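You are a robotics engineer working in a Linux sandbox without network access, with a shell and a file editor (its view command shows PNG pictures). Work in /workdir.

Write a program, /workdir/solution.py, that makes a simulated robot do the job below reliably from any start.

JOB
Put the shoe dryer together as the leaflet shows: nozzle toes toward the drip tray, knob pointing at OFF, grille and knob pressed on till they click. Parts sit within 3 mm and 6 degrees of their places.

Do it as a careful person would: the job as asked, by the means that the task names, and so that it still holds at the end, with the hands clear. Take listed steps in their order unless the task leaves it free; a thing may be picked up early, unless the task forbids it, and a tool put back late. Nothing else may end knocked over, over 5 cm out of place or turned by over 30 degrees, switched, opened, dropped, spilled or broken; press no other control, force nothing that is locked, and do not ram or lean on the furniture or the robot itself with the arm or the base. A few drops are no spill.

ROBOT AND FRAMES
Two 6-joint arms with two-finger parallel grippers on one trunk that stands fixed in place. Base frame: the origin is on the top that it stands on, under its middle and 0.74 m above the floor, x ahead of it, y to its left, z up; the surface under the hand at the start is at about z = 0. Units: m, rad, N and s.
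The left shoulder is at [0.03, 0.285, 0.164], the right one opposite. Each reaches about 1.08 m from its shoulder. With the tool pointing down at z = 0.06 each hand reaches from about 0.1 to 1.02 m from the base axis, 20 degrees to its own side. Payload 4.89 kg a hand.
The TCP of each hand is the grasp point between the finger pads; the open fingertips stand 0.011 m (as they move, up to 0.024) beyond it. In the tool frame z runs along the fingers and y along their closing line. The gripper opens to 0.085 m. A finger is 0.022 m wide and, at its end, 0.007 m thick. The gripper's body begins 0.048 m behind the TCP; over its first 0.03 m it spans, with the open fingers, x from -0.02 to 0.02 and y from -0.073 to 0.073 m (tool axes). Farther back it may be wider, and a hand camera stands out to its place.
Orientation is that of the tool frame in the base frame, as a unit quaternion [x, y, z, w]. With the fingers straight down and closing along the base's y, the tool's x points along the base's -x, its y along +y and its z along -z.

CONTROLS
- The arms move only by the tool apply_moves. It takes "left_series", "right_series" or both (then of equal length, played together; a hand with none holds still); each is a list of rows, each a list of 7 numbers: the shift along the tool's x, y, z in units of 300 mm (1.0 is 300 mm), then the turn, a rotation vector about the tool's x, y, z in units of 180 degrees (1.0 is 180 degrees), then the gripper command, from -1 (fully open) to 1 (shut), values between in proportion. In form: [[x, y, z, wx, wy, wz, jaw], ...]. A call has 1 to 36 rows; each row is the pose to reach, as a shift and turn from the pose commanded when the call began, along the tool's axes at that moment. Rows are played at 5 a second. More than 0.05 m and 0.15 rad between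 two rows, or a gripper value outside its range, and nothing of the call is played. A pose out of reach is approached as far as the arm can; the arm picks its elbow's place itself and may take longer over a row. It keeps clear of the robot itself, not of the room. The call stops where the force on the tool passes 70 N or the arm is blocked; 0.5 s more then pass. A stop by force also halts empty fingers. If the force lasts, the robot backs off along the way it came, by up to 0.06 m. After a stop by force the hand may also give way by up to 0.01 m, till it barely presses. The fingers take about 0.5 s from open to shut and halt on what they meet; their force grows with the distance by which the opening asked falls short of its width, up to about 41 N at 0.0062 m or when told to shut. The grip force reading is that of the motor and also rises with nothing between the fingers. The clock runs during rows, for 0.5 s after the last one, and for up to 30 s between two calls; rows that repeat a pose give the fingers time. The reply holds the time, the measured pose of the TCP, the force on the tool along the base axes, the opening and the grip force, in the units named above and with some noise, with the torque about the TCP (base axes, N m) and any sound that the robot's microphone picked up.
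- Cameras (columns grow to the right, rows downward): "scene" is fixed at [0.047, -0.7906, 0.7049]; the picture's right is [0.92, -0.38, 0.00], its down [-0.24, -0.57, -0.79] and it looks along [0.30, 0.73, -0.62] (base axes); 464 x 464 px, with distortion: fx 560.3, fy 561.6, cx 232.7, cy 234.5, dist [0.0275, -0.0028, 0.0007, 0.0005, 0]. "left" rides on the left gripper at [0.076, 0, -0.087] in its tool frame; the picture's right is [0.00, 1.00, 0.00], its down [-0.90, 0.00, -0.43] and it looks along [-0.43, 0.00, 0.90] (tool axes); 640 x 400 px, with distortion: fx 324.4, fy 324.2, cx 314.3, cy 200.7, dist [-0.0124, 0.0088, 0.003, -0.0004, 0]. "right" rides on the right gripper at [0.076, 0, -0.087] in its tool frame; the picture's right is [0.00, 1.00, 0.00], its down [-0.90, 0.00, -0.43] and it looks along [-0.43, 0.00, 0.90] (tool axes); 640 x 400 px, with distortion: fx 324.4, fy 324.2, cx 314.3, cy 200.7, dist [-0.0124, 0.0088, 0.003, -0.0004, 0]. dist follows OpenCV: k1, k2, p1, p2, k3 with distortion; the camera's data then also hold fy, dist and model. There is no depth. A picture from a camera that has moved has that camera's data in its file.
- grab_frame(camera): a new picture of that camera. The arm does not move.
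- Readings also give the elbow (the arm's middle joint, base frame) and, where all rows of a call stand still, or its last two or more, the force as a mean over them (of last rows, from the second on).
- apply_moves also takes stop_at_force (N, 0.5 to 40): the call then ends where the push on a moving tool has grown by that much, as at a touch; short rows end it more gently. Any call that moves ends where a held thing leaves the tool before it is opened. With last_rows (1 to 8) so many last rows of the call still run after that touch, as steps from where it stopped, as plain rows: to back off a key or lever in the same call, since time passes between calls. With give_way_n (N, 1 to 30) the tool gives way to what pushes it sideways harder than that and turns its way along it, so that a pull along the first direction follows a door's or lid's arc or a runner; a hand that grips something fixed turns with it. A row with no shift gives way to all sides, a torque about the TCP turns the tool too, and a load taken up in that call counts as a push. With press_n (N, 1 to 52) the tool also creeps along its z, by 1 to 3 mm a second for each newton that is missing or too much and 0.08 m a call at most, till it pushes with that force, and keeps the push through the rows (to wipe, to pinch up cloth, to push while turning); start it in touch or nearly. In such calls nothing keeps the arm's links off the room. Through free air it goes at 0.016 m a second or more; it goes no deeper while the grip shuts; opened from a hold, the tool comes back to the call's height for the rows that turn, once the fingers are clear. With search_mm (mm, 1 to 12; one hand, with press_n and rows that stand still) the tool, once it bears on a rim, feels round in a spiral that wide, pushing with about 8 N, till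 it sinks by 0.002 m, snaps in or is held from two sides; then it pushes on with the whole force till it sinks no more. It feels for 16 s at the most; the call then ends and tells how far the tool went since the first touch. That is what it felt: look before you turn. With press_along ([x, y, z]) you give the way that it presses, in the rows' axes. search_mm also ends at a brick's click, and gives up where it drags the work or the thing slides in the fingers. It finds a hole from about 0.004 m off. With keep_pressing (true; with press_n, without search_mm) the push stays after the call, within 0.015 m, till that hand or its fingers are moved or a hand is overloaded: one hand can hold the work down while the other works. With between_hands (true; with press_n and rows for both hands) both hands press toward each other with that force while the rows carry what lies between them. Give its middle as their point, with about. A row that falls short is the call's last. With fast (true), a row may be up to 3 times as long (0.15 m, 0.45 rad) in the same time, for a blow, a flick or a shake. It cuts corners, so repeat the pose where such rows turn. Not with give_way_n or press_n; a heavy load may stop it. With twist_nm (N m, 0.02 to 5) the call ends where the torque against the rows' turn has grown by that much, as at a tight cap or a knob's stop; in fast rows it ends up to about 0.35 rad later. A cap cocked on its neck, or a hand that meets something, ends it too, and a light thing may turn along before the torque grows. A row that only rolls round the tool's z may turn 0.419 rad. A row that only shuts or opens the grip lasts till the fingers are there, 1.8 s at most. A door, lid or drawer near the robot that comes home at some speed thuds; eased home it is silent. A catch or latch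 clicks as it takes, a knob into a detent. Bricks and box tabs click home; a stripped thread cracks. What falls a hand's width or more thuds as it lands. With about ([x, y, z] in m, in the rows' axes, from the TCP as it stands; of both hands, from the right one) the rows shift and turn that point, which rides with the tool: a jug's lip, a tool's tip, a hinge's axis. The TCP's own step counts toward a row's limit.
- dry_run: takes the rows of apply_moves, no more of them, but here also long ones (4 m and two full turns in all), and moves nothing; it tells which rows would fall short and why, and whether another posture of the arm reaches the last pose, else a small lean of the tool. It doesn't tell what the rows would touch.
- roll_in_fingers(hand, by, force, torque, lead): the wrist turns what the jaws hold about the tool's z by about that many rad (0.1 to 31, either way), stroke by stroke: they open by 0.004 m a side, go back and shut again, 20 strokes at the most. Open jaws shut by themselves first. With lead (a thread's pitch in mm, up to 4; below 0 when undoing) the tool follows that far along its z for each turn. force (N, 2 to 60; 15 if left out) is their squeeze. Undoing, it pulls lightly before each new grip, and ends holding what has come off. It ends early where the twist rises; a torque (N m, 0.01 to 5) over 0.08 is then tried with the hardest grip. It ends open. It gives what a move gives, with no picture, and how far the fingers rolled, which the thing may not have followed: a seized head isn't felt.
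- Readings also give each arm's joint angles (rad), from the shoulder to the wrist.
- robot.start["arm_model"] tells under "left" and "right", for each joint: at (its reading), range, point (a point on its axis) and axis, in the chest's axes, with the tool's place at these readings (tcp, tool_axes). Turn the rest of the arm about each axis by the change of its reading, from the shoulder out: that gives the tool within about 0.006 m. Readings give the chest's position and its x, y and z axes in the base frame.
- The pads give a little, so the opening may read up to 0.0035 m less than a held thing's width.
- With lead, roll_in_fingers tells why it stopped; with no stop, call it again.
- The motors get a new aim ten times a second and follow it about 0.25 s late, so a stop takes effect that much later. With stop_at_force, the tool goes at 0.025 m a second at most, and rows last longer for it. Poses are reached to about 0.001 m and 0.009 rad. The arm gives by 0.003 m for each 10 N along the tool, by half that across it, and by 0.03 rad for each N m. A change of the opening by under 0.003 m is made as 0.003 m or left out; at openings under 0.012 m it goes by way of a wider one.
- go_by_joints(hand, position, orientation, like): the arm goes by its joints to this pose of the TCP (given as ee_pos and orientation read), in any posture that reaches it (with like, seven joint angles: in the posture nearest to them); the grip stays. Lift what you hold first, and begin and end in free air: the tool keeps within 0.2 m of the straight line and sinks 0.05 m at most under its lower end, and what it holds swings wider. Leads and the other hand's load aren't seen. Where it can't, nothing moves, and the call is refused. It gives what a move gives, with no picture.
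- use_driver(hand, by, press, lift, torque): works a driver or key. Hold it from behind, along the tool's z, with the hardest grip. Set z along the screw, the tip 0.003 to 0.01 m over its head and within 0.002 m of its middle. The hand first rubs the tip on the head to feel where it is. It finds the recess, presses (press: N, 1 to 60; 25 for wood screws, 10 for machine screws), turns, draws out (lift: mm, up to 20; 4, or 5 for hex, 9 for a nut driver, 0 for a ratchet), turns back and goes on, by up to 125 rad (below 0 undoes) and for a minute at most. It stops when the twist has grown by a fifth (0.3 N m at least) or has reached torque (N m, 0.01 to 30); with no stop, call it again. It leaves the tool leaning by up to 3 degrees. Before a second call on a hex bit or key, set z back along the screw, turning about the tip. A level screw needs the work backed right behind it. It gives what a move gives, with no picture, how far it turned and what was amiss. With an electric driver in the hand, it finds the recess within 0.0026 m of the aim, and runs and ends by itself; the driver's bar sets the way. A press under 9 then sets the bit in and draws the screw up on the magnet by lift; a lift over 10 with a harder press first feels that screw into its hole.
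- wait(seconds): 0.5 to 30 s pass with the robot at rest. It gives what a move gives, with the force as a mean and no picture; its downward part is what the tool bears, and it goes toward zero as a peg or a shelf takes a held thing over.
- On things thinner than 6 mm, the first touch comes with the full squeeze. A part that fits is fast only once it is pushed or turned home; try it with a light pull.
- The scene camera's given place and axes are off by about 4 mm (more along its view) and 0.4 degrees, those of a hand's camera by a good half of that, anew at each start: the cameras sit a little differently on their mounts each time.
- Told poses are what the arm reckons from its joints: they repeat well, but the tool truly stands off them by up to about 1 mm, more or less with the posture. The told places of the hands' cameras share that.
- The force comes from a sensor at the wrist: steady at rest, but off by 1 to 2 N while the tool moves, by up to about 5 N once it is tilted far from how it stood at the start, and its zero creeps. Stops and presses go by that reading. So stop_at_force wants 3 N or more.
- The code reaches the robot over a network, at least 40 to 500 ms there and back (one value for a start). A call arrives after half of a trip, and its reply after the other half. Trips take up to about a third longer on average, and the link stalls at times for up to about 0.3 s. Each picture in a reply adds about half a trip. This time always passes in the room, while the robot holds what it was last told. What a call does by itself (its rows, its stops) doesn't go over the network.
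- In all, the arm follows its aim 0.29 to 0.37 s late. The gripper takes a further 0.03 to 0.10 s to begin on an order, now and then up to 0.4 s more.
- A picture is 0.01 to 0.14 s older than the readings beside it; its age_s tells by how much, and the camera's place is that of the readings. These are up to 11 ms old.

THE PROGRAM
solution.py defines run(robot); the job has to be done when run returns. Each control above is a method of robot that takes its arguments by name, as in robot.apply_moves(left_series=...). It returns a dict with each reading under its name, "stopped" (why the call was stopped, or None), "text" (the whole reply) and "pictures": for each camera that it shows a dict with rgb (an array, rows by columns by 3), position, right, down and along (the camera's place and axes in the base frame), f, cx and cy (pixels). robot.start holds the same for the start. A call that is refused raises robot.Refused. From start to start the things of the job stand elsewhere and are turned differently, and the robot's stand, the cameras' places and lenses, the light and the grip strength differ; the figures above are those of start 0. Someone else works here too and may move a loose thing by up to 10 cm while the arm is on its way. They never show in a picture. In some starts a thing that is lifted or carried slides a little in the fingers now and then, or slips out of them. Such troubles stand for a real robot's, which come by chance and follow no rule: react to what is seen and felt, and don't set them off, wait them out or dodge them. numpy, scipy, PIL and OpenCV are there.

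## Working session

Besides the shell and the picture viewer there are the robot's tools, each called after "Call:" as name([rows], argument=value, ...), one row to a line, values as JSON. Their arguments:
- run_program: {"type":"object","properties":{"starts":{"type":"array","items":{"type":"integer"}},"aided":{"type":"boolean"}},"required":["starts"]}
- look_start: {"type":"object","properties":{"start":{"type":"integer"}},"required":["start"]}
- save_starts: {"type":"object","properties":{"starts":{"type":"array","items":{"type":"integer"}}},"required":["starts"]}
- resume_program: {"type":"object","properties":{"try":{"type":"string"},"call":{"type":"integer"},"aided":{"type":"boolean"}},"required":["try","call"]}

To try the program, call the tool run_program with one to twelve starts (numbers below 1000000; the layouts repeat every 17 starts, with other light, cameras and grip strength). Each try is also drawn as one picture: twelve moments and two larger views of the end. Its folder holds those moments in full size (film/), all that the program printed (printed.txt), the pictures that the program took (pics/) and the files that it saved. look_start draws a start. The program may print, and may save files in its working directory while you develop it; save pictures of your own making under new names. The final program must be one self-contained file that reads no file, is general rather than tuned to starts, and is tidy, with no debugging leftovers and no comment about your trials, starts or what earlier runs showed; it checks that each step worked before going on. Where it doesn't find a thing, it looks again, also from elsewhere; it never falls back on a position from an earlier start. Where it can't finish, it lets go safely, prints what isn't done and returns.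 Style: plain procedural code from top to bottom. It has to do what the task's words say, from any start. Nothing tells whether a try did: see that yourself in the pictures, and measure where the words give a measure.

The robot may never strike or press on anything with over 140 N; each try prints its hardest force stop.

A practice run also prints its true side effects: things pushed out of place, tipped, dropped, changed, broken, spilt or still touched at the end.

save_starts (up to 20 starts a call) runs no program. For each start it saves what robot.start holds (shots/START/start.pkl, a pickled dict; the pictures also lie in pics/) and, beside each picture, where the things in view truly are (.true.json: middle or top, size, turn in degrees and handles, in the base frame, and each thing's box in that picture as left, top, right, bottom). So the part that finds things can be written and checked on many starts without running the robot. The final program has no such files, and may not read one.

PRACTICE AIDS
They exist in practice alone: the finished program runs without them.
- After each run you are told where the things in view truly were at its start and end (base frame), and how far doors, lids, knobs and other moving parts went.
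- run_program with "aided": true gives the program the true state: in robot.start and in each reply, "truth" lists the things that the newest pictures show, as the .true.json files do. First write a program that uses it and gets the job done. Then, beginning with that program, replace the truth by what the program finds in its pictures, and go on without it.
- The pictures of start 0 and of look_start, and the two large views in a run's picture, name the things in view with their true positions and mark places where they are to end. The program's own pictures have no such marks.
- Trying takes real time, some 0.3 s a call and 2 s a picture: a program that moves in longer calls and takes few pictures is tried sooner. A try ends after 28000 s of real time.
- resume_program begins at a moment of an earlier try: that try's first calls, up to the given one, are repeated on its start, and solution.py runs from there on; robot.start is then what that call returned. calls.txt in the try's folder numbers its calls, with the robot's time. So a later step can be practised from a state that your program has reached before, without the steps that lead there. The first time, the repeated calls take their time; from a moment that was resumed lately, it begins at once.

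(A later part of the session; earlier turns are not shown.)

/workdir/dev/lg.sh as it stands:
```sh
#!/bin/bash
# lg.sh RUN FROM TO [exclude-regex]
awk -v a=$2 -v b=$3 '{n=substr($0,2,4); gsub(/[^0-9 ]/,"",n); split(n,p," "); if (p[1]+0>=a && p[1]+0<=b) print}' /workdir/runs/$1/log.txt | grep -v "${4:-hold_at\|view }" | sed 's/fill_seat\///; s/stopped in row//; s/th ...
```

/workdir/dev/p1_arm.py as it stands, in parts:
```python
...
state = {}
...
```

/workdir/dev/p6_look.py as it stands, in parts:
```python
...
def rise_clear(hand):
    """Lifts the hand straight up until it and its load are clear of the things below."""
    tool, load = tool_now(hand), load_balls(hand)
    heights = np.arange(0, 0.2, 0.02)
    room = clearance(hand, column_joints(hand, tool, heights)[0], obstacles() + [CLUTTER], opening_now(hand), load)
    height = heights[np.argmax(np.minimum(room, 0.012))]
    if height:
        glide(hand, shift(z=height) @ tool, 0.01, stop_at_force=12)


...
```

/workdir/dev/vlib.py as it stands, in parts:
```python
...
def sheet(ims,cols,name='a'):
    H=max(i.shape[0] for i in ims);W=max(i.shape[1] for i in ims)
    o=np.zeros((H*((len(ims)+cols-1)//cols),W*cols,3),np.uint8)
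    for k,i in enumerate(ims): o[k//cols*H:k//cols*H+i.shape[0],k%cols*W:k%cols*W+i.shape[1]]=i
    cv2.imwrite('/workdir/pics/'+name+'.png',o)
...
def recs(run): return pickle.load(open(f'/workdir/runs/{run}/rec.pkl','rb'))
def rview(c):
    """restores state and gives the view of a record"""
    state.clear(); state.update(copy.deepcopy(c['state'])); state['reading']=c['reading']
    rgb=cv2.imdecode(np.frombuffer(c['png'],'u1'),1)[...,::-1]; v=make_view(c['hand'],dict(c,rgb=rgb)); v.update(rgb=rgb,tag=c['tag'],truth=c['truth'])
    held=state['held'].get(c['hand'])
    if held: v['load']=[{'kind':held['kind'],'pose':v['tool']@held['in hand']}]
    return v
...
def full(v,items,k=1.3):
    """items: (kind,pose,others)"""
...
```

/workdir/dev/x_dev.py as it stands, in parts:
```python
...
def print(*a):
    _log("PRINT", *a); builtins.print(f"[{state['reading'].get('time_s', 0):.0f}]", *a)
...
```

Call:
run_program(starts=[39,40,42,49,50,52,53,55,61,62,63,64], aided=true)

```text
start 39: the program ran to its end; ended at 831 s after 412 calls; force stops 0; side effects: none; picture: runs/019_start39/film.png
truly, at the start (base frame, m): dryer body middle [0.303, 0.053, 0.04], turned -90.0 degrees; fan wheel middle [0.354, -0.205, 0.014], turned -9.0 degrees; charcoal filter middle [0.455, 0.4, 0.027], turned 106.0 degrees; drip tray middle [0.24, 0.384, 0.011], turned -75.0 degrees; air tube middle [0.453, -0.016, 0.048], turned 141.0 degrees; air tube middle [0.109, 0.17, 0.048], turned 151.0 degrees; air tube middle [0.409, 0.268, 0.048], turned -180.0 degrees; air tube middle [0.441, 0.058, 0.048], turned -5.0 degrees; shoe nozzle middle [0.443, -0.191, 0.049], turned -7.0 degrees; shoe nozzle middle [0.504, -0.33, 0.049], turned -167.0 degrees; fan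 grille middle [0.199, -0.208, 0.012], turned -49.0 degrees; timer knob middle [0.362, -0.329, 0.01], turned -56.0 degrees; dryer leaflet middle [0.617, 0.053, 0.133], turned -90.0 degrees
truly, at the end (base frame, m): dryer body middle [0.304, 0.052, 0.04], turned -90.0 degrees; fan wheel middle [0.334, 0.052, 0.036], turned 23.0 degrees; charcoal filter middle [0.334, 0.121, 0.049], turned 90.0 degrees; drip tray middle [0.244, 0.053, 0.025], turned -90.0 degrees; air tube middle [0.333, -0.067, 0.183], turned 89.0 degrees; air tube middle [0.333, -0.068, 0.108], turned 90.0 degrees; air tube middle [0.335, 0.172, 0.108], turned -90.0 degrees; air tube middle [0.335, 0.172, 0.183], turned -90.0 degrees; shoe nozzle middle [0.321, 0.172, 0.259], turned -90.0 degrees; shoe nozzle middle [0.319, -0.067, 0.259], turned -91.0 degrees; fan grille middle [0.334, 0.052, 0.066], turned -18.0 degrees; timer knob middle [0.323, -0.018, 0.07], turned -87.0 degrees; dryer leaflet middle [0.617, 0.053, 0.133], turned -90.0 degrees
[657] the right arm was stopped on its way: stopped in row 16 (right hand): the held thing left the tool; the commanded pose is now the measured one
[657] the nozzle is not in the fingers
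[752] the nozzle has moved
[830] The shoe dryer is put together.
pecks {'filter': 1, 'wheel': 1, 'knob': 1, 'grille': 1, 'tray': 106, 'tube': 4, 'nozzle': 2} views 99 calls 412 real 1213 cpu 49

start 40: the program ran to its end; ended at 637 s after 356 calls; force stops 0; side effects: none; picture: runs/019_start40/film.png
truly, at the start (base frame, m): dryer body middle [0.33, -0.056, 0.04], turned -4.0 degrees; fan wheel middle [0.037, -0.28, 0.014], turned -104.0 degrees; charcoal filter middle [0.32, 0.311, 0.027], turned 63.0 degrees; drip tray middle [0.128, 0.217, 0.011], turned -143.0 degrees; air tube middle [0.477, 0.091, 0.048], turned 177.0 degrees; air tube middle [0.381, 0.236, 0.048], turned -144.0 degrees; air tube middle [0.288, 0.223, 0.048], turned -11.0 degrees; air tube middle [0.412, 0.382, 0.048], turned 125.0 degrees; shoe nozzle middle [0.246, -0.219, 0.049], turned 73.0 degrees; shoe nozzle middle [0.4, -0.291, 0.049], turned 129.0 degrees; fan grille middle [0.219, -0.349, 0.012], turned -102.0 degrees; timer knob middle [0.345, -0.465, 0.01], turned 106.0 degrees; dryer leaflet middle [0.617, -0.047, 0.133], turned -90.0 degrees
truly, at the end (base frame, m): dryer body middle [0.33, -0.056, 0.04], turned -4.0 degrees; fan wheel middle [0.332, -0.026, 0.036], turned 166.0 degrees; charcoal filter middle [0.262, -0.021, 0.049], turned -4.0 degrees; drip tray middle [0.325, -0.114, 0.025], turned 176.0 degrees; air tube middle [0.452, -0.035, 0.108], turned 176.0 degrees; air tube middle [0.212, -0.017, 0.108], turned 175.0 degrees; air tube middle [0.452, -0.034, 0.183], turned -4.0 degrees; air tube middle [0.212, -0.017, 0.183], turned 176.0 degrees; shoe nozzle middle [0.451, -0.049, 0.259], turned -3.0 degrees; shoe nozzle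 middle [0.211, -0.031, 0.259], turned -4.0 degrees; fan grille middle [0.332, -0.026, 0.066], turned -72.0 degrees; timer knob middle [0.401, -0.041, 0.07], turned -4.0 degrees
[637] The shoe dryer is put together.
pecks {'filter': 1, 'wheel': 1, 'knob': 1, 'grille': 1, 'tray': 2, 'tube': 4, 'nozzle': 2} views 82 calls 356 real 901 cpu 36

start 42: the program ran to its end; ended at 715 s after 400 calls; force stops 0; side effects: none; picture: runs/019_start42/film.png
truly, at the start (base frame, m): dryer body middle [0.269, -0.003, 0.04], turned 166.0 degrees; fan wheel middle [0.222, -0.198, 0.014], turned 166.0 degrees; charcoal filter middle [0.356, 0.337, 0.027], turned -26.0 degrees; drip tray middle [0.266, 0.36, 0.011], turned -97.0 degrees; air tube middle [0.359, 0.249, 0.048], turned 41.0 degrees; air tube middle [0.369, 0.417, 0.048], turned -73.0 degrees; air tube middle [0.134, 0.233, 0.048], turned 86.0 degrees; air tube middle [0.425, 0.199, 0.048], turned -5.0 degrees; shoe nozzle middle [0.369, -0.193, 0.049], turned 96.0 degrees; shoe nozzle middle [0.387, -0.299, 0.049], turned -108.0 degrees; fan grille middle [0.109, -0.277, 0.012], turned 148.0 degrees; timer knob middle [0.454, -0.377, 0.01], turned 114.0 degrees; dryer leaflet middle [0.599, -0.016, 0.133], turned -90.0 degrees
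truly, at the end (base frame, m): dryer body middle [0.269, -0.003, 0.04], turned 166.0 degrees; fan wheel middle [0.262, -0.033, 0.036], turned -174.0 degrees; charcoal filter middle [0.33, -0.049, 0.049], turned 166.0 degrees; drip tray middle [0.282, 0.054, 0.025], turned 166.0 degrees; air tube middle [0.379, -0.061, 0.108], turned -13.0 degrees; air tube middle [0.145, -0.004, 0.108], turned 166.0 degrees; air tube middle [0.379, -0.061, 0.183], turned 167.0 degrees; air tube middle [0.146, -0.003, 0.183], turned -14.0 degrees; shoe nozzle middle [0.149, 0.01, 0.259], turned 166.0 degrees; shoe nozzle middle [0.382, -0.047, 0.259], turned 167.0 degrees; fan grille middle [0.262, -0.032, 0.066], turned 105.0 degrees; timer knob middle [0.196, -0.006, 0.07], turned 166.0 degrees
[255] the grille is not in the fingers
[366] the tray is not seen in its seat
[494] the tube is not in the fingers
[715] The shoe dryer is put together.
pecks {'filter': 1, 'wheel': 1, 'knob': 1, 'grille': 1, 'tray': 104, 'tube': 4, 'nozzle': 2} views 95 calls 400 real 1077 cpu 51

start 49: the program ran to its end; ended at 667 s after 388 calls; force stops 0; side effects: none; picture: runs/019_start49/film.png
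truly, at the start (base frame, m): dryer body middle [0.301, -0.016, 0.04], turned -91.0 degrees; fan wheel middle [0.147, -0.198, 0.014], turned 17.0 degrees; charcoal filter middle [0.399, 0.199, 0.027], turned 17.0 degrees; drip tray middle [0.189, 0.334, 0.011], turned 99.0 degrees; air tube middle [0.469, -0.038, 0.048], turned -82.0 degrees; air tube middle [0.363, 0.302, 0.048], turned 60.0 degrees; air tube middle [0.477, 0.077, 0.048], turned -24.0 degrees; air tube middle [0.322, 0.407, 0.048], turned -97.0 degrees; shoe nozzle middle [0.49, -0.257, 0.049], turned -180.0 degrees; shoe nozzle middle [0.37, -0.335, 0.049], turned -81.0 degrees; fan grille middle [0.147, -0.305, 0.012], turned 17.0 degrees; timer knob middle [0.311, -0.41, 0.01], turned 50.0 degrees; dryer leaflet middle [0.618, 0.023, 0.133], turned -89.0 degrees
truly, at the end (base frame, m): dryer body middle [0.301, -0.016, 0.04], turned -91.0 degrees; fan wheel middle [0.332, -0.017, 0.036], turned 44.0 degrees; charcoal filter middle [0.332, 0.053, 0.049], turned 89.0 degrees; drip tray middle [0.243, -0.016, 0.025], turned -91.0 degrees; air tube middle [0.329, -0.137, 0.108], turned -91.0 degrees; air tube middle [0.328, -0.137, 0.183], turned 89.0 degrees; air tube middle [0.333, 0.103, 0.108], turned -92.0 degrees; air tube middle [0.333, 0.103, 0.183], turned -92.0 degrees; shoe nozzle middle [0.314, -0.137, 0.259], turned -91.0 degrees; shoe nozzle middle [0.319, 0.104, 0.259], turned -91.0 degrees; fan grille middle [0.331, -0.017, 0.066], turned 72.0 degrees; timer knob middle [0.32, -0.087, 0.07], turned -91.0 degrees; dryer leaflet middle [0.618, 0.023, 0.133], turned -89.0 degrees
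[213] no way to the grille
[283] the tray has swung in the fingers
[667] The shoe dryer is put together.
pecks {'filter': 1, 'wheel': 1, 'knob': 1, 'grille': 1, 'tray': 107, 'tube': 4, 'nozzle': 2} views 91 calls 388 real 1014 cpu 35

start 50: the program ran to its end; ended at 569 s after 315 calls; force stops 0; side effects: none; picture: runs/019_start50/film.png
truly, at the start (base frame, m): dryer body middle [0.387, 0.062, 0.04], turned -89.0 degrees; fan wheel middle [0.16, -0.035, 0.014], turned 122.0 degrees; charcoal filter middle [0.204, 0.162, 0.027], turned 95.0 degrees; drip tray middle [0.245, 0.421, 0.011], turned -100.0 degrees; air tube middle [0.349, 0.373, 0.048], turned 138.0 degrees; air tube middle [0.031, 0.158, 0.048], turned 163.0 degrees; air tube middle [0.437, 0.49, 0.048], turned 23.0 degrees; air tube middle [0.327, 0.466, 0.048], turned 10.0 degrees; shoe nozzle middle [0.364, -0.165, 0.049], turned 110.0 degrees; shoe nozzle middle [0.516, -0.209, 0.049], turned 14.0 degrees; fan grille middle [0.112, -0.177, 0.012], turned 18.0 degrees; timer knob middle [0.253, -0.338, 0.01], turned -164.0 degrees; dryer leaflet middle [0.61, 0.075, 0.133], turned -91.0 degrees
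truly, at the end (base frame, m): dryer body middle [0.387, 0.062, 0.04], turned -89.0 degrees; fan wheel middle [0.318, 0.085, 0.029], turned 30.0 degrees; charcoal filter middle [0.417, 0.133, 0.049], turned 91.0 degrees; drip tray middle [0.245, 0.421, 0.011], turned -100.0 degrees; air tube middle [0.349, 0.373, 0.048], turned 138.0 degrees; air tube middle [0.031, 0.158, 0.048], turned 163.0 degrees; air tube middle [0.437, 0.49, 0.048], turned 23.0 degrees; air tube middle [0.327, 0.466, 0.048], turned 10.0 degrees; shoe nozzle middle [0.364, -0.165, 0.049], turned 110.0 degrees; shoe nozzle middle [0.516, -0.209, 0.049], turned 14.0 degrees; fan grille middle [0.112, -0.177, 0.012], turned 18.0 degrees; timer knob middle [0.253, -0.338, 0.01], turned -164.0 degrees; dryer leaflet middle [0.61, 0.075, 0.133], turned -91.0 degrees
[175] the left arm was stopped on its way: stopped in row 4 (left hand): the held thing left the tool; the commanded pose is now the measured one
[175] the wheel is not in the fingers
[297] no wheel is within reach
[382] no wheel is within reach
[472] no wheel is within reach
[562] no wheel is within reach
[568] Not done: wheel, knob, grille, tray, tube, tube, tube, tube, nozzle, nozzle
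pecks {'filter': 2} views 128 calls 315 real 691 cpu 39

start 52: the program ran to its end; ended at 648 s after 350 calls; force stops 0; side effects: none; picture: runs/019_start52/film.png
truly, at the start (base frame, m): dryer body middle [0.283, 0.043, 0.04], turned -88.0 degrees; fan wheel middle [0.097, -0.133, 0.014], turned 9.0 degrees; charcoal filter middle [0.177, 0.339, 0.027], turned 3.0 degrees; drip tray middle [0.29, 0.404, 0.011], turned -68.0 degrees; air tube middle [0.459, 0.058, 0.048], turned -26.0 degrees; air tube middle [0.455, 0.24, 0.048], turned -24.0 degrees; air tube middle [0.479, -0.102, 0.048], turned 149.0 degrees; air tube middle [0.452, 0.397, 0.048], turned -168.0 degrees; shoe nozzle middle [0.397, -0.197, 0.049], turned 136.0 degrees; shoe nozzle middle [0.36, -0.345, 0.049], turned -37.0 degrees; fan grille middle [0.127, -0.254, 0.012], turned -125.0 degrees; dryer leaflet middle [0.617, 0.053, 0.133], turned -90.0 degrees
truly, at the end (base frame, m): dryer body middle [0.283, 0.043, 0.04], turned -88.0 degrees; fan wheel middle [0.313, 0.043, 0.036], turned 6.0 degrees; charcoal filter middle [0.311, 0.114, 0.049], turned -88.0 degrees; drip tray middle [0.224, 0.041, 0.025], turned -88.0 degrees; air tube middle [0.31, 0.163, 0.108], turned -88.0 degrees; air tube middle [0.317, -0.077, 0.183], turned -88.0 degrees; air tube middle [0.317, -0.077, 0.108], turned 92.0 degrees; air tube middle [0.31, 0.163, 0.183], turned 91.0 degrees; shoe nozzle middle [0.303, -0.077, 0.259], turned -89.0 degrees; shoe nozzle middle [0.296, 0.163, 0.259], turned -89.0 degrees; fan grille middle [0.313, 0.044, 0.066], turned -98.0 degrees; timer knob middle [0.305, -0.027, 0.07], turned -88.0 degrees; dryer leaflet middle [0.617,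 0.053, 0.133], turned -90.0 degrees
[648] The shoe dryer is put together.
pecks {'filter': 1, 'wheel': 1, 'knob': 1, 'grille': 1, 'tray': 1, 'tube': 5, 'nozzle': 2} views 81 calls 350 real 927 cpu 31

start 53: the program ran to its end; ended at 1048 s after 459 calls; force stops 0; side effects: none; picture: runs/019_start53/film.png
truly, at the start (base frame, m): dryer body middle [0.304, -0.052, 0.04], turned -91.0 degrees; fan wheel middle [0.483, -0.354, 0.014], turned -7.0 degrees; charcoal filter middle [0.536, 0.232, 0.027], turned -128.0 degrees; drip tray middle [0.259, 0.277, 0.011], turned -77.0 degrees; air tube middle [0.354, 0.402, 0.048], turned -94.0 degrees; air tube middle [0.366, 0.327, 0.048], turned 113.0 degrees; air tube middle [0.15, 0.322, 0.048], turned 80.0 degrees; air tube middle [0.544, 0.306, 0.048], turned 0.0 degrees; shoe nozzle middle [0.328, -0.332, 0.049], turned 133.0 degrees; dryer leaflet middle [0.563, -0.061, 0.133], turned -91.0 degrees
truly, at the end (base frame, m): dryer body middle [0.304, -0.052, 0.04], turned -91.0 degrees; fan wheel middle [0.334, -0.052, 0.036], turned 54.0 degrees; charcoal filter middle [0.336, 0.018, 0.049], turned -91.0 degrees; drip tray middle [0.245, -0.051, 0.025], turned -91.0 degrees; air tube middle [0.331, -0.172, 0.183], turned -92.0 degrees; air tube middle [0.336, 0.068, 0.108], turned 88.0 degrees; air tube middle [0.336, 0.068, 0.183], turned -92.0 degrees; air tube middle [0.331, -0.172, 0.108], turned -91.0 degrees; shoe nozzle middle [0.322, 0.068, 0.259], turned -91.0 degrees; shoe nozzle middle [0.317, -0.172, 0.259], turned -92.0 degrees; fan grille middle [0.334, -0.052, 0.066], turned 32.0 degrees; timer knob middle [0.323, -0.122, 0.07], turned -91.0 degrees
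[742] the right arm was stopped on its way: stopped in row 14 (right hand): the held thing left the tool; the commanded pose is now the measured one
[742] the nozzle is not in the fingers
[1048] The shoe dryer is put together.
pecks {'filter': 1, 'wheel': 1, 'knob': 1, 'grille': 1, 'tray': 2, 'tube': 4, 'nozzle': 2} views 102 calls 459 real 1450 cpu 42

start 55: the program ran to its end; ended at 621 s after 343 calls; force stops 0; side effects: none; picture: runs/019_start55/film.png
truly, at the start (base frame, m): dryer body middle [0.303, -0.047, 0.04], turned -90.0 degrees; charcoal filter middle [0.185, 0.382, 0.027], turned 90.0 degrees; drip tray middle [0.202, 0.211, 0.011], turned 25.0 degrees; air tube middle [0.447, -0.038, 0.048], turned -162.0 degrees; air tube middle [0.439, 0.098, 0.048], turned -44.0 degrees; air tube middle [0.445, 0.23, 0.048], turned 115.0 degrees; shoe nozzle middle [0.438, -0.3, 0.049], turned 85.0 degrees; shoe nozzle middle [0.444, -0.405, 0.049], turned -66.0 degrees; fan grille middle [0.229, -0.417, 0.012], turned 170.0 degrees; timer knob middle [0.427, -0.521, 0.01], turned 45.0 degrees; dryer leaflet middle [0.617, -0.047, 0.133], turned -90.0 degrees
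truly, at the end (base frame, m): dryer body middle [0.303, -0.047, 0.04], turned -90.0 degrees; fan wheel middle [0.333, -0.047, 0.036], turned -124.0 degrees; charcoal filter middle [0.333, 0.023, 0.049], turned -90.0 degrees; drip tray middle [0.202, 0.211, 0.011], turned 25.0 degrees; air tube middle [0.371, 0.333, 0.048], turned -13.0 degrees; air tube middle [0.447, -0.038, 0.048], turned -162.0 degrees; air tube middle [0.439, 0.098, 0.048], turned -44.0 degrees; air tube middle [0.445, 0.23, 0.048], turned 115.0 degrees; shoe nozzle middle [0.438, -0.3, 0.049], turned 85.0 degrees; shoe nozzle middle [0.444, -0.405, 0.049], turned -66.0 degrees; fan grille middle [0.229, -0.417, 0.012], turned 170.0 degrees; timer knob middle [0.314, -0.646, 0.01], turned 169.0 degrees
[248] the knob is not in the fingers
[347] no knob is within reach
[434] no knob is within reach
[521] no knob is within reach
[609] no knob is within reach
[621] Not done: knob, grille, tray, tube, tube, tube, tube, nozzle, nozzle
pecks {'filter': 1, 'wheel': 1} views 129 calls 343 real 794 cpu 70

start 61: the program ran to its end; ended at 643 s after 334 calls; force stops 0; side effects: none; picture: runs/019_start61/film.png
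truly, at the start (base frame, m): dryer body middle [0.31, -0.045, 0.04], turned -93.0 degrees; fan wheel middle [0.136, -0.205, 0.014], turned -94.0 degrees; charcoal filter middle [0.473, 0.161, 0.027], turned -19.0 degrees; drip tray middle [0.131, 0.266, 0.011], turned 1.0 degrees; air tube middle [0.457, 0.034, 0.048], turned -138.0 degrees; air tube middle [0.13, -0.049, 0.048], turned 166.0 degrees; air tube middle [0.162, 0.115, 0.048], turned -26.0 degrees; air tube middle [0.379, 0.356, 0.048], turned -54.0 degrees; shoe nozzle middle [0.416, -0.287, 0.049], turned -140.0 degrees; shoe nozzle middle [0.339, -0.414, 0.049], turned -40.0 degrees; fan grille middle [0.199, -0.34, 0.012], turned 33.0 degrees; timer knob middle [0.403, -0.511, 0.01], turned -134.0 degrees; dryer leaflet middle [0.617, -0.076, 0.133], turned -89.0 degrees
truly, at the end (base frame, m): dryer body middle [0.31, -0.045, 0.04], turned -93.0 degrees; fan wheel middle [0.34, -0.046, 0.036], turned -69.0 degrees; charcoal filter middle [0.343, 0.023, 0.049], turned -93.0 degrees; drip tray middle [0.251, -0.043, 0.025], turned -93.0 degrees; air tube middle [0.346, 0.073, 0.108], turned -93.0 degrees; air tube middle [0.346, 0.073, 0.183], turned -93.0 degrees; air tube middle [0.334, -0.167, 0.108], turned -93.0 degrees; air tube middle [0.334, -0.167, 0.183], turned -93.0 degrees; shoe nozzle middle [0.32, -0.166, 0.259], turned -93.0 degrees; shoe nozzle middle [0.332, 0.074, 0.259], turned -94.0 degrees; fan grille middle [0.34, -0.047, 0.066], turned 62.0 degrees; timer knob middle [0.326, -0.116, 0.07], turned -93.0 degrees
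[643] The shoe dryer is put together.
pecks {'filter': 2, 'wheel': 1, 'knob': 1, 'grille': 1, 'tray': 1, 'tube': 4, 'nozzle': 2} views 78 calls 334 real 924 cpu 33

start 62: the program ran to its end; ended at 167 s after 73 calls; force stops 0; side effects: none; picture: runs/019_start62/film.png
truly, at the start (base frame, m): dryer body middle [0.282, -0.066, 0.04], turned 90.0 degrees; fan wheel middle [0.165, -0.506, 0.014], turned -42.0 degrees; charcoal filter middle [0.059, 0.257, 0.027], turned -1.0 degrees; drip tray middle [0.233, 0.263, 0.011], turned -90.0 degrees; air tube middle [0.442, 0.342, 0.048], turned 157.0 degrees; air tube middle [0.137, 0.12, 0.048], turned -57.0 degrees; air tube middle [0.442, -0.013, 0.048], turned -5.0 degrees; shoe nozzle middle [0.368, -0.284, 0.049], turned -66.0 degrees; shoe nozzle middle [0.489, -0.332, 0.049], turned -172.0 degrees; fan grille middle [0.18, -0.355, 0.012], turned -11.0 degrees; timer knob middle [0.277, -0.382, 0.01], turned 30.0 degrees; dryer leaflet middle [0.616, -0.036, 0.133], turned -91.0 degrees
truly, at the end (base frame, m): dryer body middle [0.282, -0.066, 0.04], turned 90.0 degrees; fan wheel middle [0.165, -0.506, 0.014], turned -42.0 degrees; charcoal filter middle [0.059, 0.257, 0.027], turned -1.0 degrees; drip tray middle [0.233, 0.263, 0.011], turned -90.0 degrees; air tube middle [0.442, 0.342, 0.048], turned 157.0 degrees; air tube middle [0.42, 0.141, 0.048], turned -30.0 degrees; air tube middle [0.442, -0.013, 0.048], turned -5.0 degrees; shoe nozzle middle [0.368, -0.284, 0.049], turned -66.0 degrees; shoe nozzle middle [0.489, -0.332, 0.049], turned -172.0 degrees; fan grille middle [0.18, -0.355, 0.012], turned -11.0 degrees; timer knob middle [0.277, -0.382, 0.01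], turned 30.0 degrees
[107] no way to the filter
[116] no way to the filter
[154] no filter is within reach
[154] no filter is within reach
[154] no filter is within reach
[166] Not done: filter, wheel, knob, grille, tray, tube, tube, tube, tube, nozzle, nozzle
pecks {} views 22 calls 73 real 220 cpu 19

start 63: the program ran to its end; ended at 689 s after 394 calls; force stops 0; side effects: none; picture: runs/019_start63/film.png
truly, at the start (base frame, m): dryer body middle [0.272, 0.085, 0.04], turned -89.0 degrees; fan wheel middle [0.082, -0.091, 0.014], turned -163.0 degrees; charcoal filter middle [0.144, 0.242, 0.007], turned 75.0 degrees; drip tray middle [0.216, 0.401, 0.011], turned -95.0 degrees; air tube middle [0.056, 0.182, 0.048], turned 88.0 degrees; air tube middle [0.331, 0.516, 0.048], turned 169.0 degrees; air tube middle [0.413, 0.095, 0.048], turned -74.0 degrees; air tube middle [0.405, 0.334, 0.048], turned 29.0 degrees; shoe nozzle middle [0.209, -0.143, 0.049], turned -87.0 degrees; shoe nozzle middle [0.319, -0.292, 0.049], turned 135.0 degrees; fan grille middle [0.15, -0.282, 0.012], turned 139.0 degrees; timer knob middle [0.414, -0.31, 0.01], turned -62.0 degrees; dryer leaflet middle [0.565, 0.114, 0.133], turned -91.0 degrees
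truly, at the end (base frame, m): dryer body middle [0.272, 0.085, 0.04], turned -89.0 degrees; fan wheel middle [0.301, 0.085, 0.036], turned 106.0 degrees; charcoal filter middle [0.3, 0.156, 0.049], turned -89.0 degrees; drip tray middle [0.213, 0.084, 0.025], turned 91.0 degrees; air tube middle [0.299, 0.205, 0.183], turned 91.0 degrees; air tube middle [0.305, -0.034, 0.183], turned 91.0 degrees; air tube middle [0.305, -0.035, 0.108], turned -89.0 degrees; air tube middle [0.299, 0.205, 0.108], turned 91.0 degrees; shoe nozzle middle [0.285, 0.204, 0.259], turned -89.0 degrees; shoe nozzle middle [0.291, -0.035, 0.259], turned -89.0 degrees; fan grille middle [0.302, 0.085, 0.066], turned 163.0 degrees; timer knob middle [0.293, 0.015, 0.07], turned -88.0 degrees; dryer leaflet middle [0.565, 0.114, 0.133], turned -91.0 degrees
[283] the knob is not in the fingers
[689] The shoe dryer is put together.
pecks {'filter': 2, 'wheel': 1, 'knob': 1, 'grille': 1, 'tray': 2, 'tube': 4, 'nozzle': 2} views 89 calls 394 real 1001 cpu 34

start 64: the program ran to its end; ended at 628 s after 336 calls; force stops 0; side effects: none; picture: runs/019_start64/film.png
truly, at the start (base frame, m): dryer body middle [0.303, 0.053, 0.04], turned -90.0 degrees; fan wheel middle [0.128, -0.19, 0.014], turned 26.0 degrees; charcoal filter middle [0.49, 0.371, 0.027], turned 102.0 degrees; air tube middle [0.438, 0.03, 0.048], turned -170.0 degrees; air tube middle [0.355, 0.309, 0.048], turned -111.0 degrees; air tube middle [0.445, 0.289, 0.048], turned 100.0 degrees; air tube middle [0.449, 0.501, 0.048], turned 138.0 degrees; shoe nozzle middle [0.426, -0.198, 0.049], turned 50.0 degrees; shoe nozzle middle [0.389, -0.386, 0.049], turned 88.0 degrees; fan grille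 middle [0.259, -0.184, 0.012], turned -80.0 degrees; timer knob middle [0.248, -0.389, 0.01], turned -110.0 degrees; dryer leaflet middle [0.589, 0.016, 0.133], turned -91.0 degrees
truly, at the end (base frame, m): dryer body middle [0.303, 0.053, 0.04], turned -90.0 degrees; fan wheel middle [0.333, 0.053, 0.036], turned 58.0 degrees; charcoal filter middle [0.333, 0.123, 0.049], turned 90.0 degrees; drip tray middle [0.244, 0.053, 0.025], turned 90.0 degrees; air tube middle [0.334, -0.067, 0.183], turned -90.0 degrees; air tube middle [0.333, 0.173, 0.108], turned -90.0 degrees; air tube middle [0.333, -0.067, 0.108], turned 90.0 degrees; air tube middle [0.334, 0.173, 0.183], turned 90.0 degrees; shoe nozzle middle [0.32, 0.173, 0.259], turned -89.0 degrees; shoe nozzle middle [0.319, -0.068, 0.259], turned -89.0 degrees; fan grille middle [0.333, 0.053, 0.066], turned -48.0 degrees; timer knob middle [0.323, -0.017, 0.07], turned -89.0 degrees; dryer leaflet middle [0.589, 0.016, 0.133], turned -91.0 degrees
[628] The shoe dryer is put together.
pecks {'filter': 1, 'wheel': 1, 'knob': 1, 'grille': 1, 'tray': 3, 'tube': 4, 'nozzle': 2} views 80 calls 336 real 909 cpu 33
```

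```bash
cd /workdir; grep -n "PRINT\|LOSE\|at seat\|plan_help" runs/019_start50/log.txt | cut -c1-200 | head -14; W=200 bash dev/lg.sh 019_start50 76 86;  echo; grep -n "PRINT\|LOSE" runs/019_start55/log.txt | cut -c1-200 | head -3; W=200 bash dev/lg.sh 019_start55 98 110; echo;  W=200 bash dev/lg.sh 019_start62 44 70 "view\|thing"
```

```text
97:[ 71  154.4]   at seat filter 0 True sup 0.92 seen 0.70 worth 0.92 [-70.0, 0.4, 22.1] yaw -179.9 tilt 0.1 TRUE [417.0, 133.0, 22.0] yaw 91.0 tilt 0
114:[ 83  175.3] PRINT the left arm was stopped on its way: stopped in row 4 (left hand): the held thing left the tool; the commanded pose is now the measured one
116:[ 83  175.3]   LOSE wheel [294.7, -5.2, 121.0] yaw 18.3 tilt 0.2 sup 0.84 seen 0.51 None
117:[ 83  175.3] PRINT the wheel is not in the fingers
206:[152  296.6]   at seat filter 0 True sup 0.72 seen 0.58 worth 0.72 [-69.9, 0.2, 22.0] yaw -179.3 tilt 0.2 TRUE [417.0, 133.0, 22.0] yaw 91.0 tilt 0
209:[152  296.6] PRINT no wheel is within reach
283:[205  382.5] PRINT no wheel is within reach
358:[259  472.2] PRINT no wheel is within reach
433:[313  562.3] PRINT no wheel is within reach
437:[315  568.5] PRINT Not done: wheel, knob, grille, tray, tube, tube, tube, tube, nozzle, nozzle
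[ 76 161.6] l take/glide 2 [160.2,-35.1,146.5] F [-1.0,-0.2,0.1] T [0.04,-0.16,0.0] w 0.04 
[ 77 166.7] l take/glide 21 {'saf': 6} [160.2,-35.8,44.8] F [-0.6,-0.1,-0.4] T [0.03,-0.11,0.02] w 0.04 
[ 78 168.0] l take/glide 2 {'saf': 6} [158.9,-34.1,41.1] F [-1.4,-0.4,-0.1] T [0.05,-0.21,0.01] w 0.04 
[ 79 169.7] l take/set_jaws 2 [158.9,-34.1,41.1] F [-1.27,-0.31,0.15] T [0.02,-0.16,0.01] w 0.0156 
[ 80 169.7] grip [-0.09,0.09,0.0] [-0.0,0.0,-0.0] sup 0.84 seen 0.51 [159.1,-35.1,0.0] yaw 5.6 tilt 0.0 TRUE [159.0,-35.0,0.0] yaw 122.0 tilt 0
[ 81 171.6] l take/glide 3 {'saf': 12} [158.8,-34.2,53.5] F [-0.9,-0.1,-0.4] T [0.01,-0.12,0.0] w 0.0156 
[ 82 173.7] l take/glide 6 [158.4,-34.0,160.9] F [-1.0,-0.2,-0.8] T [0.03,-0.14,-0.02] w 0.0156 
[ 83 175.3] l go/follow 8 [294.1,-4.3,162.1] F [-1.8,-0.4,-0.3] T [0.05,-0.27,0.0] w 0.0 STOP 4 the held thing left the tool; the commanded pose is now the HEARD thud
[ 83 175.3] ! go the left arm was stopped on its way: 4 the held thing left the tool; the commanded pose is now the measured one
[ 83 175.3] ! fill_seat the left arm was stopped on its way: 4 the held thing left the tool; the commanded pose is now the measured one
[ 83 175.3] PRINT the left arm was stopped on its way: 4 the held thing left the tool; the commanded pose is now the measured one
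[ 83 175.3] RECOVER
[ 83 175.3] LOSE wheel [294.7,-5.2,121.0] yaw 18.3 tilt 0.2 sup 0.84 seen 0.51 None
[ 83 175.3] PRINT the wheel is not in the fingers
[ 84 176.8] l recover/set_jaws 2 [294.2,-4.2,162.2] F [-1.42,-0.61,-0.38] T [0.09,-0.21,-0.01] w 0.012 
[ 85 178.6] l recover/set_jaws 2 [294.2,-4.2,162.1] F [-1.4,-0.63,-0.35] T [0.09,-0.19,-0.02] w 0.0853 
[ 86 179.9] r recover/set_jaws 2 [607.6,-395.3,437.3] F [1.47,-1.04,0.9] T [0.21,0.22,0.05] w 0.0853 

163:[126  247.9]   LOSE knob [427.4, -521.3, 120.7] yaw 46.6 tilt 0.0 sup 0.89 seen 1.00 None
166:[126  247.9] PRINT the knob is not in the fingers
250:[185  347.1] PRINT no knob is within reach
[ 98 198.1] l take/set_jaws 2 [155.9,-147.6,40.9] F [0.32,0.46,0.62] T [-0.06,0.05,-0.01] w 0.0156 
[ 99 198.1] grip [0.08,-0.06,0.0] [0.0,-0.0,0.0] sup 0.93 seen 0.52 [155.8,-147.9,0.0] yaw -0.7 tilt 0.0 TRUE [156.0,-148.0,0.0] yaw -155.0 tilt 0
[100 199.9] l take/glide 4 {'saf': 12} [155.9,-147.6,53.1] F [-0.2,-0.3,-0.1] T [0.02,-0.01,0.01] w 0.0156 
[101 201.9] l take/glide 6 [156.5,-148.0,161.4] F [0.5,-0.2,0.0] T [0.0,0.1,-0.03] w 0.0156 
[102 204.1] l go/follow 7 [332.4,-46.8,161.0] F [0.3,0.0,0.3] T [0.0,0.04,0.02] w 0.0156 
[104 204.1] held same [332.6,-47.1,120.1] yaw 29.8 tilt 0.1 TRUE [333.0,-47.0,120.0] yaw -124.0 tilt 0
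[104 204.1] body [0.42,0.0,0.0] [0.0,-0.0,-0.02] sup 0.88 seen 0.47 [333.0,-46.9,-0.0] yaw -90.0 tilt 0.0 TRUE [333.0,-47.0,0.0] yaw -90.0 tilt 0
[106 206.5] held same [332.5,-47.5,73.7] yaw 29.8 tilt 0.1 TRUE [333.0,-47.0,74.0] yaw -124.0 tilt 0
[106 206.5] body [-0.11,-0.1,-0.0] [0.0,-0.0,0.0] sup 0.83 seen 0.42 [332.9,-47.0,-0.0] yaw -90.0 tilt 0.0 TRUE [333.0,-47.0,0.0] yaw -90.0 tilt 0
[109 214.6] l insert/feel_in/glide 22 {'saf': 3.5} [333.1,-47.0,63.3] F [-0.1,0.5,1.3] T [-0.03,0.01,0.02] w 0.0156 STOP 22 
[110 216.2] l insert/feel_in/press 4 {'press_n': 6} [333.0,-47.1,63.2] F [-1.21,1.25,4.72] T [0.04,-0.09,0.02] w 0.0156 

[ 44 89.9] calibrate right [-1.5,0.98,2.37] [-0.07,-0.28,-0.32] body [251.4,-66.4,-0.0] yaw 89.9 tilt 0.0 agree 0.95 cpu 0.4
[ 44 89.9] walls 0.7276056903777658 0.538 0.6290000000000001
[ 44 89.9] SEAT 0 filter
[ 44 89.9] plan_help True cpu 0.3
[ 44 89.9] take filter [59.4,257.5,0.0] yaw -1.3 tilt 0.0 right tilt 45 width 0.0695 open 0.085 score 0.0205 goal [600.0,261.0,0.0] yaw 150.0 tilt 0.0
[ 45 99.0] r take/set_jaws 2 [251.2,-64.1,217.4] F [0.5,-0.11,-0.29] T [0.0,0.06,0.02] w 0.0851 
[ 46 103.3] l take/go/follow 17 [261.8,-141.0,652.7] F [-1.4,2.6,0.4] T [-0.18,-0.11,-0.02] w 0.0851 
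[ 47 107.0] r take/go/follow 14 [67.6,257.2,163.7] F [2.1,-0.5,1.1] T [0.11,0.04,0.0] w 0.0851 
[ 48 107.0] DRY right hand would fall short: row 9 (row 9: the arm would meet the robot's body; short by 0.015 m and 0.0 rad; no clear posture reaches the last pose from here; it does with the tool tu
[ 48 107.0] go right False [67.7,257.3,162.3] yaw 178.7 tilt 45.0 cpu 0.0
[ 48 107.0] ! take no way to the filter
[ 48 107.0] ! fill_seat no way to the filter
[ 48 107.0] PRINT no way to the filter
[ 48 107.0] RECOVER
[ 48 107.0] SEAT 0 filter
[ 48 107.0] plan_help True cpu 0.2
[ 48 107.0] take filter [59.4,257.5,0.0] yaw -1.3 tilt 0.0 right tilt -45 width 0.0695 open 0.085 score 0.0100 goal [600.0,261.0,0.0] yaw 180.0 tilt 0.0
[ 49 108.7] r take/set_jaws 2 [67.8,257.1,163.8] F [2.0,-0.5,1.03] T [0.1,0.03,0.0] w 0.0851 
[ 50 110.0] l take/go/follow 2 [260.6,-140.1,651.7] F [-1.5,2.4,0.6] T [-0.15,-0.11,-0.02] w 0.0851 
[ 51 116.5] r take/go/follow 28 [67.6,256.7,161.6] F [2.0,-0.2,1.3] T [0.06,0.02,0.03] w 0.0851 
[ 52 116.5] DRY right hand would fall short: row 9 (row 9: the arm would meet the robot's body; short by 0.017 m and 0.0 rad; no clear posture reaches the last pose from here; it does with the tool tu
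[ 52 116.5] go right False [67.7,257.3,162.3] yaw -1.3 tilt 45.0 cpu 0.0
[ 52 116.5] ! take no way to the filter
[ 52 116.5] ! fill_seat no way to the filter
[ 52 116.5] PRINT no way to the filter
[ 52 116.5] RECOVER
[ 52 116.5] SEAT 0 filter
[ 52 116.5] plan_help True cpu 0.7
[ 52 116.5] take tube [137.0,119.8,-0.0] yaw 123.9 tilt 0.0 right tilt 0 width 0.036 open 0.060 score 0.0314 goal [420.0,141.0,0.0] yaw 150.0 tilt 0.0
[ 53 118.8] r take/set_jaws 2 [67.6,256.7,161.7] F [1.84,-0.23,1.38] T [0.04,0.0,0.06] w 0.06 
[ 54 123.9] r take/go/follow 21 [136.4,120.4,180.4] F [-0.5,0.0,-0.6] T [0.0,-0.06,0.03] w 0.06 
[ 57 125.8] r take/glide 2 [136.7,119.3,165.5] F [0.3,-0.1,0.2] T [0.0,0.05,0.03] w 0.06 
[ 58 130.9] r take/glide 21 {'saf': 6} [137.4,119.7,64.5] F [-0.1,-0.1,-0.4] T [-0.01,-0.01,0.02] w 0.06 
[ 59 132.2] r take/glide 2 {'saf': 6} [137.3,119.8,61.0] F [0.2,0.2,0.7] T [-0.04,0.03,0.03] w 0.06 
[ 60 133.7] r take/set_jaws 2 [137.3,119.8,61.2] F [0.04,-0.38,0.91] T [0.04,0.0,0.01] w 0.0359 
[ 61 133.7] grip [0.08,-0.1,0.0] [-0.0,-0.0,-0.0] sup 0.69 seen 0.34 [136.8,119.5,-0.0] yaw 123.8 tilt 0.0 TRUE [137.0,120.0,0.0] yaw -56.0 tilt 0
[ 62 135.7] r take/glide 4 {'saf': 12} [137.1,119.4,73.1] F [0.3,0.2,-1.3] T [-0.05,0.04,-0.01] w 0.0359 
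[ 63 137.8] r take/glide 6 [137.2,119.6,180.9] F [-0.2,-0.1,-1.1] T [0.01,-0.03,0.0] w 0.0359 
[ 64 140.4] r set_down/go/follow 9 [420.8,142.5,181.5] F [-0.2,-0.5,-0.8] T [0.05,-0.03,0.01] w 0.0359 
[ 66 141.9] r set_down/glide 2 [420.3,141.7,166.1] F [0.3,-0.1,-0.1] T [-0.01,0.05,0.02] w 0.0359 
[ 67 146.6] r set_down/glide 19 {'saf': 5} [420.0,141.2,73.3] F [0.2,-0.1,-0.3] T [0.0,0.02,0.04] w 0.0359 
[ 68 149.6] r set_down/glide 23 {'saf': 3} [420.2,141.3,61.0] F [-0.1,0.0,0.6] T [0.01,0.0,0.02] w 0.0359 STOP 11 
[ 69 151.0] r set_down/let_go/set_jaws 2 [420.2,141.3,60.9] F [0.07,0.05,0.22] T [0.0,-0.02,0.03] w 0.0477 
[ 70 153.7] r set_down/let_go 9 [420.6,140.8,181.1] F [0.2,-0.6,-0.4] T [0.07,0.02,-0.01] w 0.0477 
```

View /workdir/runs/019_start50/film.png

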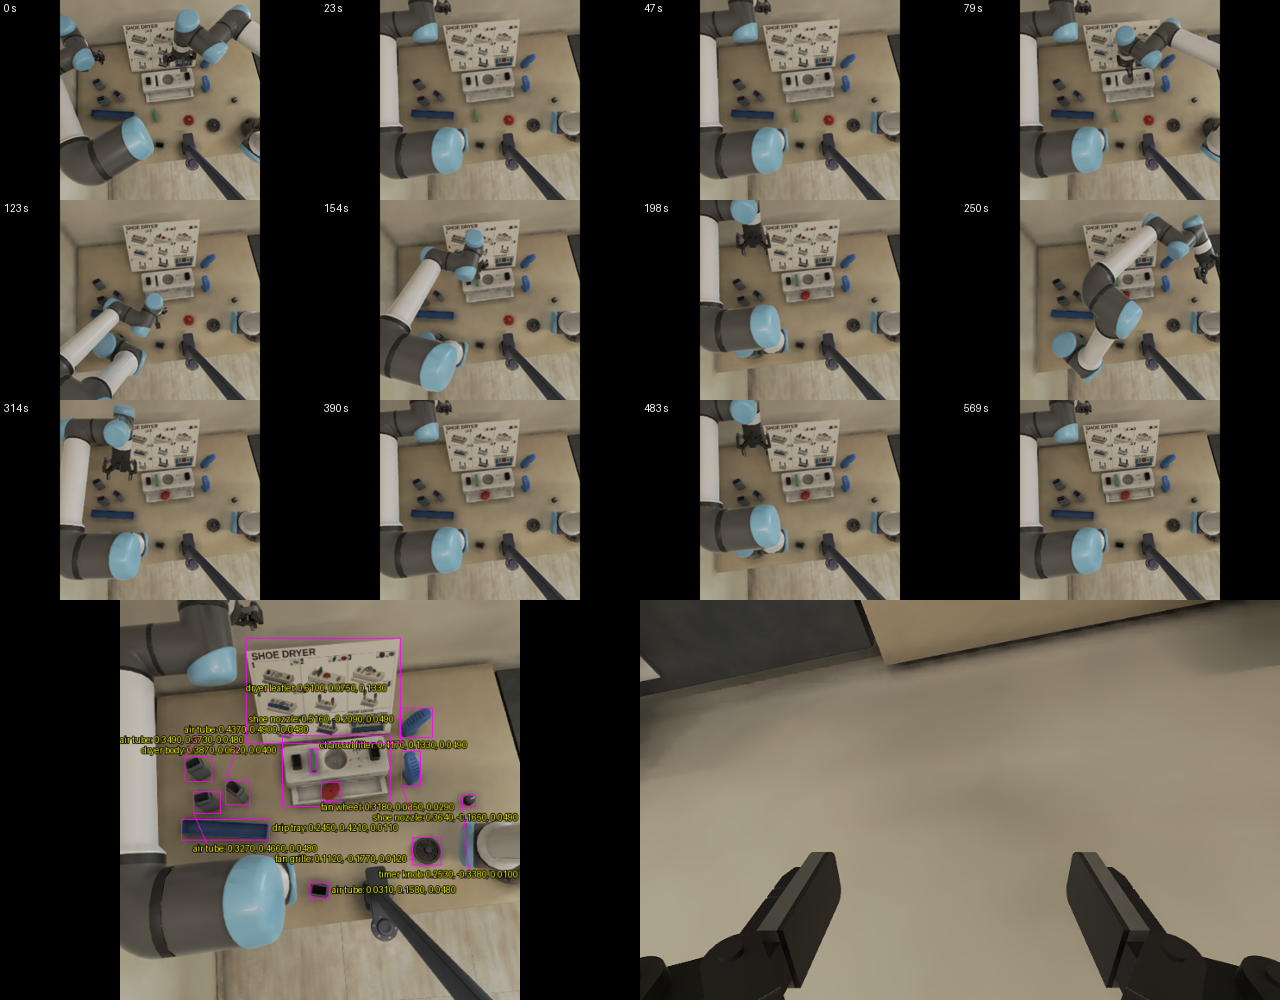

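```bash
cd /workdir; for r in runs/018_* runs/019_*; do grep -B1 -h "HEARD.*thud\|held thing left" $r/log.txt | grep -v "PRINT\| ! \|^--" | grep "thud\|left the tool" | sed "s|^|${r#runs/} |" | sed 's/fill_seat\///; s/stopped in row//; s/; the commanded.*//; s/(\(left\|right\) hand)://; s/stop_at_force/saf/; s/  */ /g; s/, /,/g; s/F \[.*w / /' | cut -c1-170; grep -h "LOSE" $r/log.txt | cut -c1-70; done; grep -h " take filter" runs/018_start45/log.txt | cut -c1-170
```

```text
[248  520.5]   LOSE tube [68.5, 117.3, -0.1] yaw 56.3 tilt 0.0 sup 0.0
018_start37 [318 555.5] r go/follow 13 [329.7,121.1,224.0]  0.0 STOP 5 the held thing left the tool
[318  555.5]   LOSE tube [329.7, 121.2, 150.2] yaw 25.1 tilt 0.1 sup 0
018_start38 [218 418.3] r take/glide 6 [439.6,97.2,194.3]  0.0 STOP 6 the held thing left the tool
[218  418.3]   LOSE tube [439.3, 97.5, 120.3] yaw 136.4 tilt 0.0 sup 0
[228  438.9]   LOSE tube [446.4, -38.3, -0.0] yaw 18.4 tilt 0.0 sup 0.
[ 97  225.0]   LOSE wheel [-24.5, -130.7, -0.0] yaw 3.3 tilt 0.0 sup 0
018_start45 [425 843.8] r go/follow 20 [380.9,-256.0,281.5]  0.0 STOP 9 the held thing left the tool
[387  764.5]   LOSE nozzle [375.5, -309.6, 0.0] yaw 90.0 tilt 0.0 sup 
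[425  843.8]   LOSE nozzle [379.9, -245.4, 208.7] yaw 5.5 tilt 0.4 sup
[466  943.0]   LOSE nozzle [420.0, -322.1, 0.0] yaw 180.0 tilt 0.0 sup
019_start39 [334 657.0] r go/follow 36 [444.8,-65.1,294.8]  0.0 STOP 16 the held thing left the tool
[334  657.0]   LOSE nozzle [435.1, -65.5, 222.3] yaw 89.7 tilt 0.7 sup
019_start42 [134 254.7] r set_down/glide 19 {'saf': 5} [400.7,-442.4,52.7]  0.0 STOP 19 the held thing left the tool
019_start42 [279 494.0] r take/glide 6 [424.8,199.9,194.1]  0.0 STOP 6 the held thing left the tool
[134  254.7]   LOSE grille [389.2, -439.1, 13.7] yaw -120.4 tilt 0.2 s
[279  494.0]   LOSE tube [424.6, 199.8, 120.5] yaw -5.0 tilt 0.2 sup 0
019_start50 [ 83 175.3] l go/follow 8 [294.1,-4.3,162.1]  0.0 STOP 4 the held thing left the tool
[ 83  175.3]   LOSE wheel [294.7, -5.2, 121.0] yaw 18.3 tilt 0.2 sup 0
019_start53 [340 742.1] r go/follow 22 [334.7,-246.7,307.4]  0.0 STOP 14 the held thing left the tool
[340  742.1]   LOSE nozzle [340.3, -256.5, 235.0] yaw -148.4 tilt 0.2 
019_start55 [126 247.9] r take/glide 6 [427.7,-521.3,148.4]  0.0 STOP 6 the held thing left the tool
[126  247.9]   LOSE knob [427.4, -521.3, 120.7] yaw 46.6 tilt 0.0 sup 
[146  282.9]   LOSE knob [412.7, -310.5, 0.0] yaw -62.0 tilt 0.0 sup 0
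[ 44   92.0]  take filter [59.0, 258.1, -0.0] yaw 0.4 tilt 0.0 right tilt -15 width 0.014 open 0.038 score 0.0164 goal [540.0, 291.0, 0.0] yaw -30.0 tilt 0.0
[ 63  150.7]  take filter [540.1, 290.4, 0.0] yaw -30.0 tilt 0.0 left tilt 0 width 0.014 open 0.038 score 0.0354 goal [251.5, -135.5, 22.0] yaw -90.1 tilt 0.0
```

```bash
cd /workdir; export OMP_NUM_THREADS=1 OPENBLAS_NUM_THREADS=1; cat > dev/t2.py <<'E'
exec(open('/workdir/dev/vlib.py').read())
ims=[]
for run,name,c0 in (('019_start55','timer knob',126),('019_start50','fan wheel',83)):
    R=recs(run); n=0
    for i,c in enumerate(R):
        T=[t for t in c['truth'] if t['name']==name]
        if c['call']>c0 and T and n<3:
            v=rview(c); print(run,i,c['tag'],T[0]['centre'],T[0]['tilt'],T[0]['foot_top_z'],state['right edge']); ims.append(full(v,[],.8)); n+=1
sheet(ims,3)
E
python3 dev/t2.py
```

```text
019_start55 34 <lambda>/look_around/look [0.314, -0.646, 0.01] 180 [0.0, 0.02] 0.6290000000000001
019_start55 35 <lambda>/look_around/look [0.314, -0.646, 0.01] 180 [0.0, 0.02] 0.6290000000000001
019_start55 36 <lambda>/look_around/look [0.314, -0.646, 0.01] 180 [0.0, 0.02] 0.6290000000000001
019_start50 26 <lambda>/look_around/look [0.318, 0.085, 0.029] 147 [-0.004, 0.062] 0.531
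019_start50 27 <lambda>/look_around/look [0.318, 0.085, 0.029] 147 [-0.004, 0.062] 0.531
019_start50 28 <lambda>/look_around/look [0.318, 0.085, 0.029] 147 [-0.004, 0.062] 0.531
```

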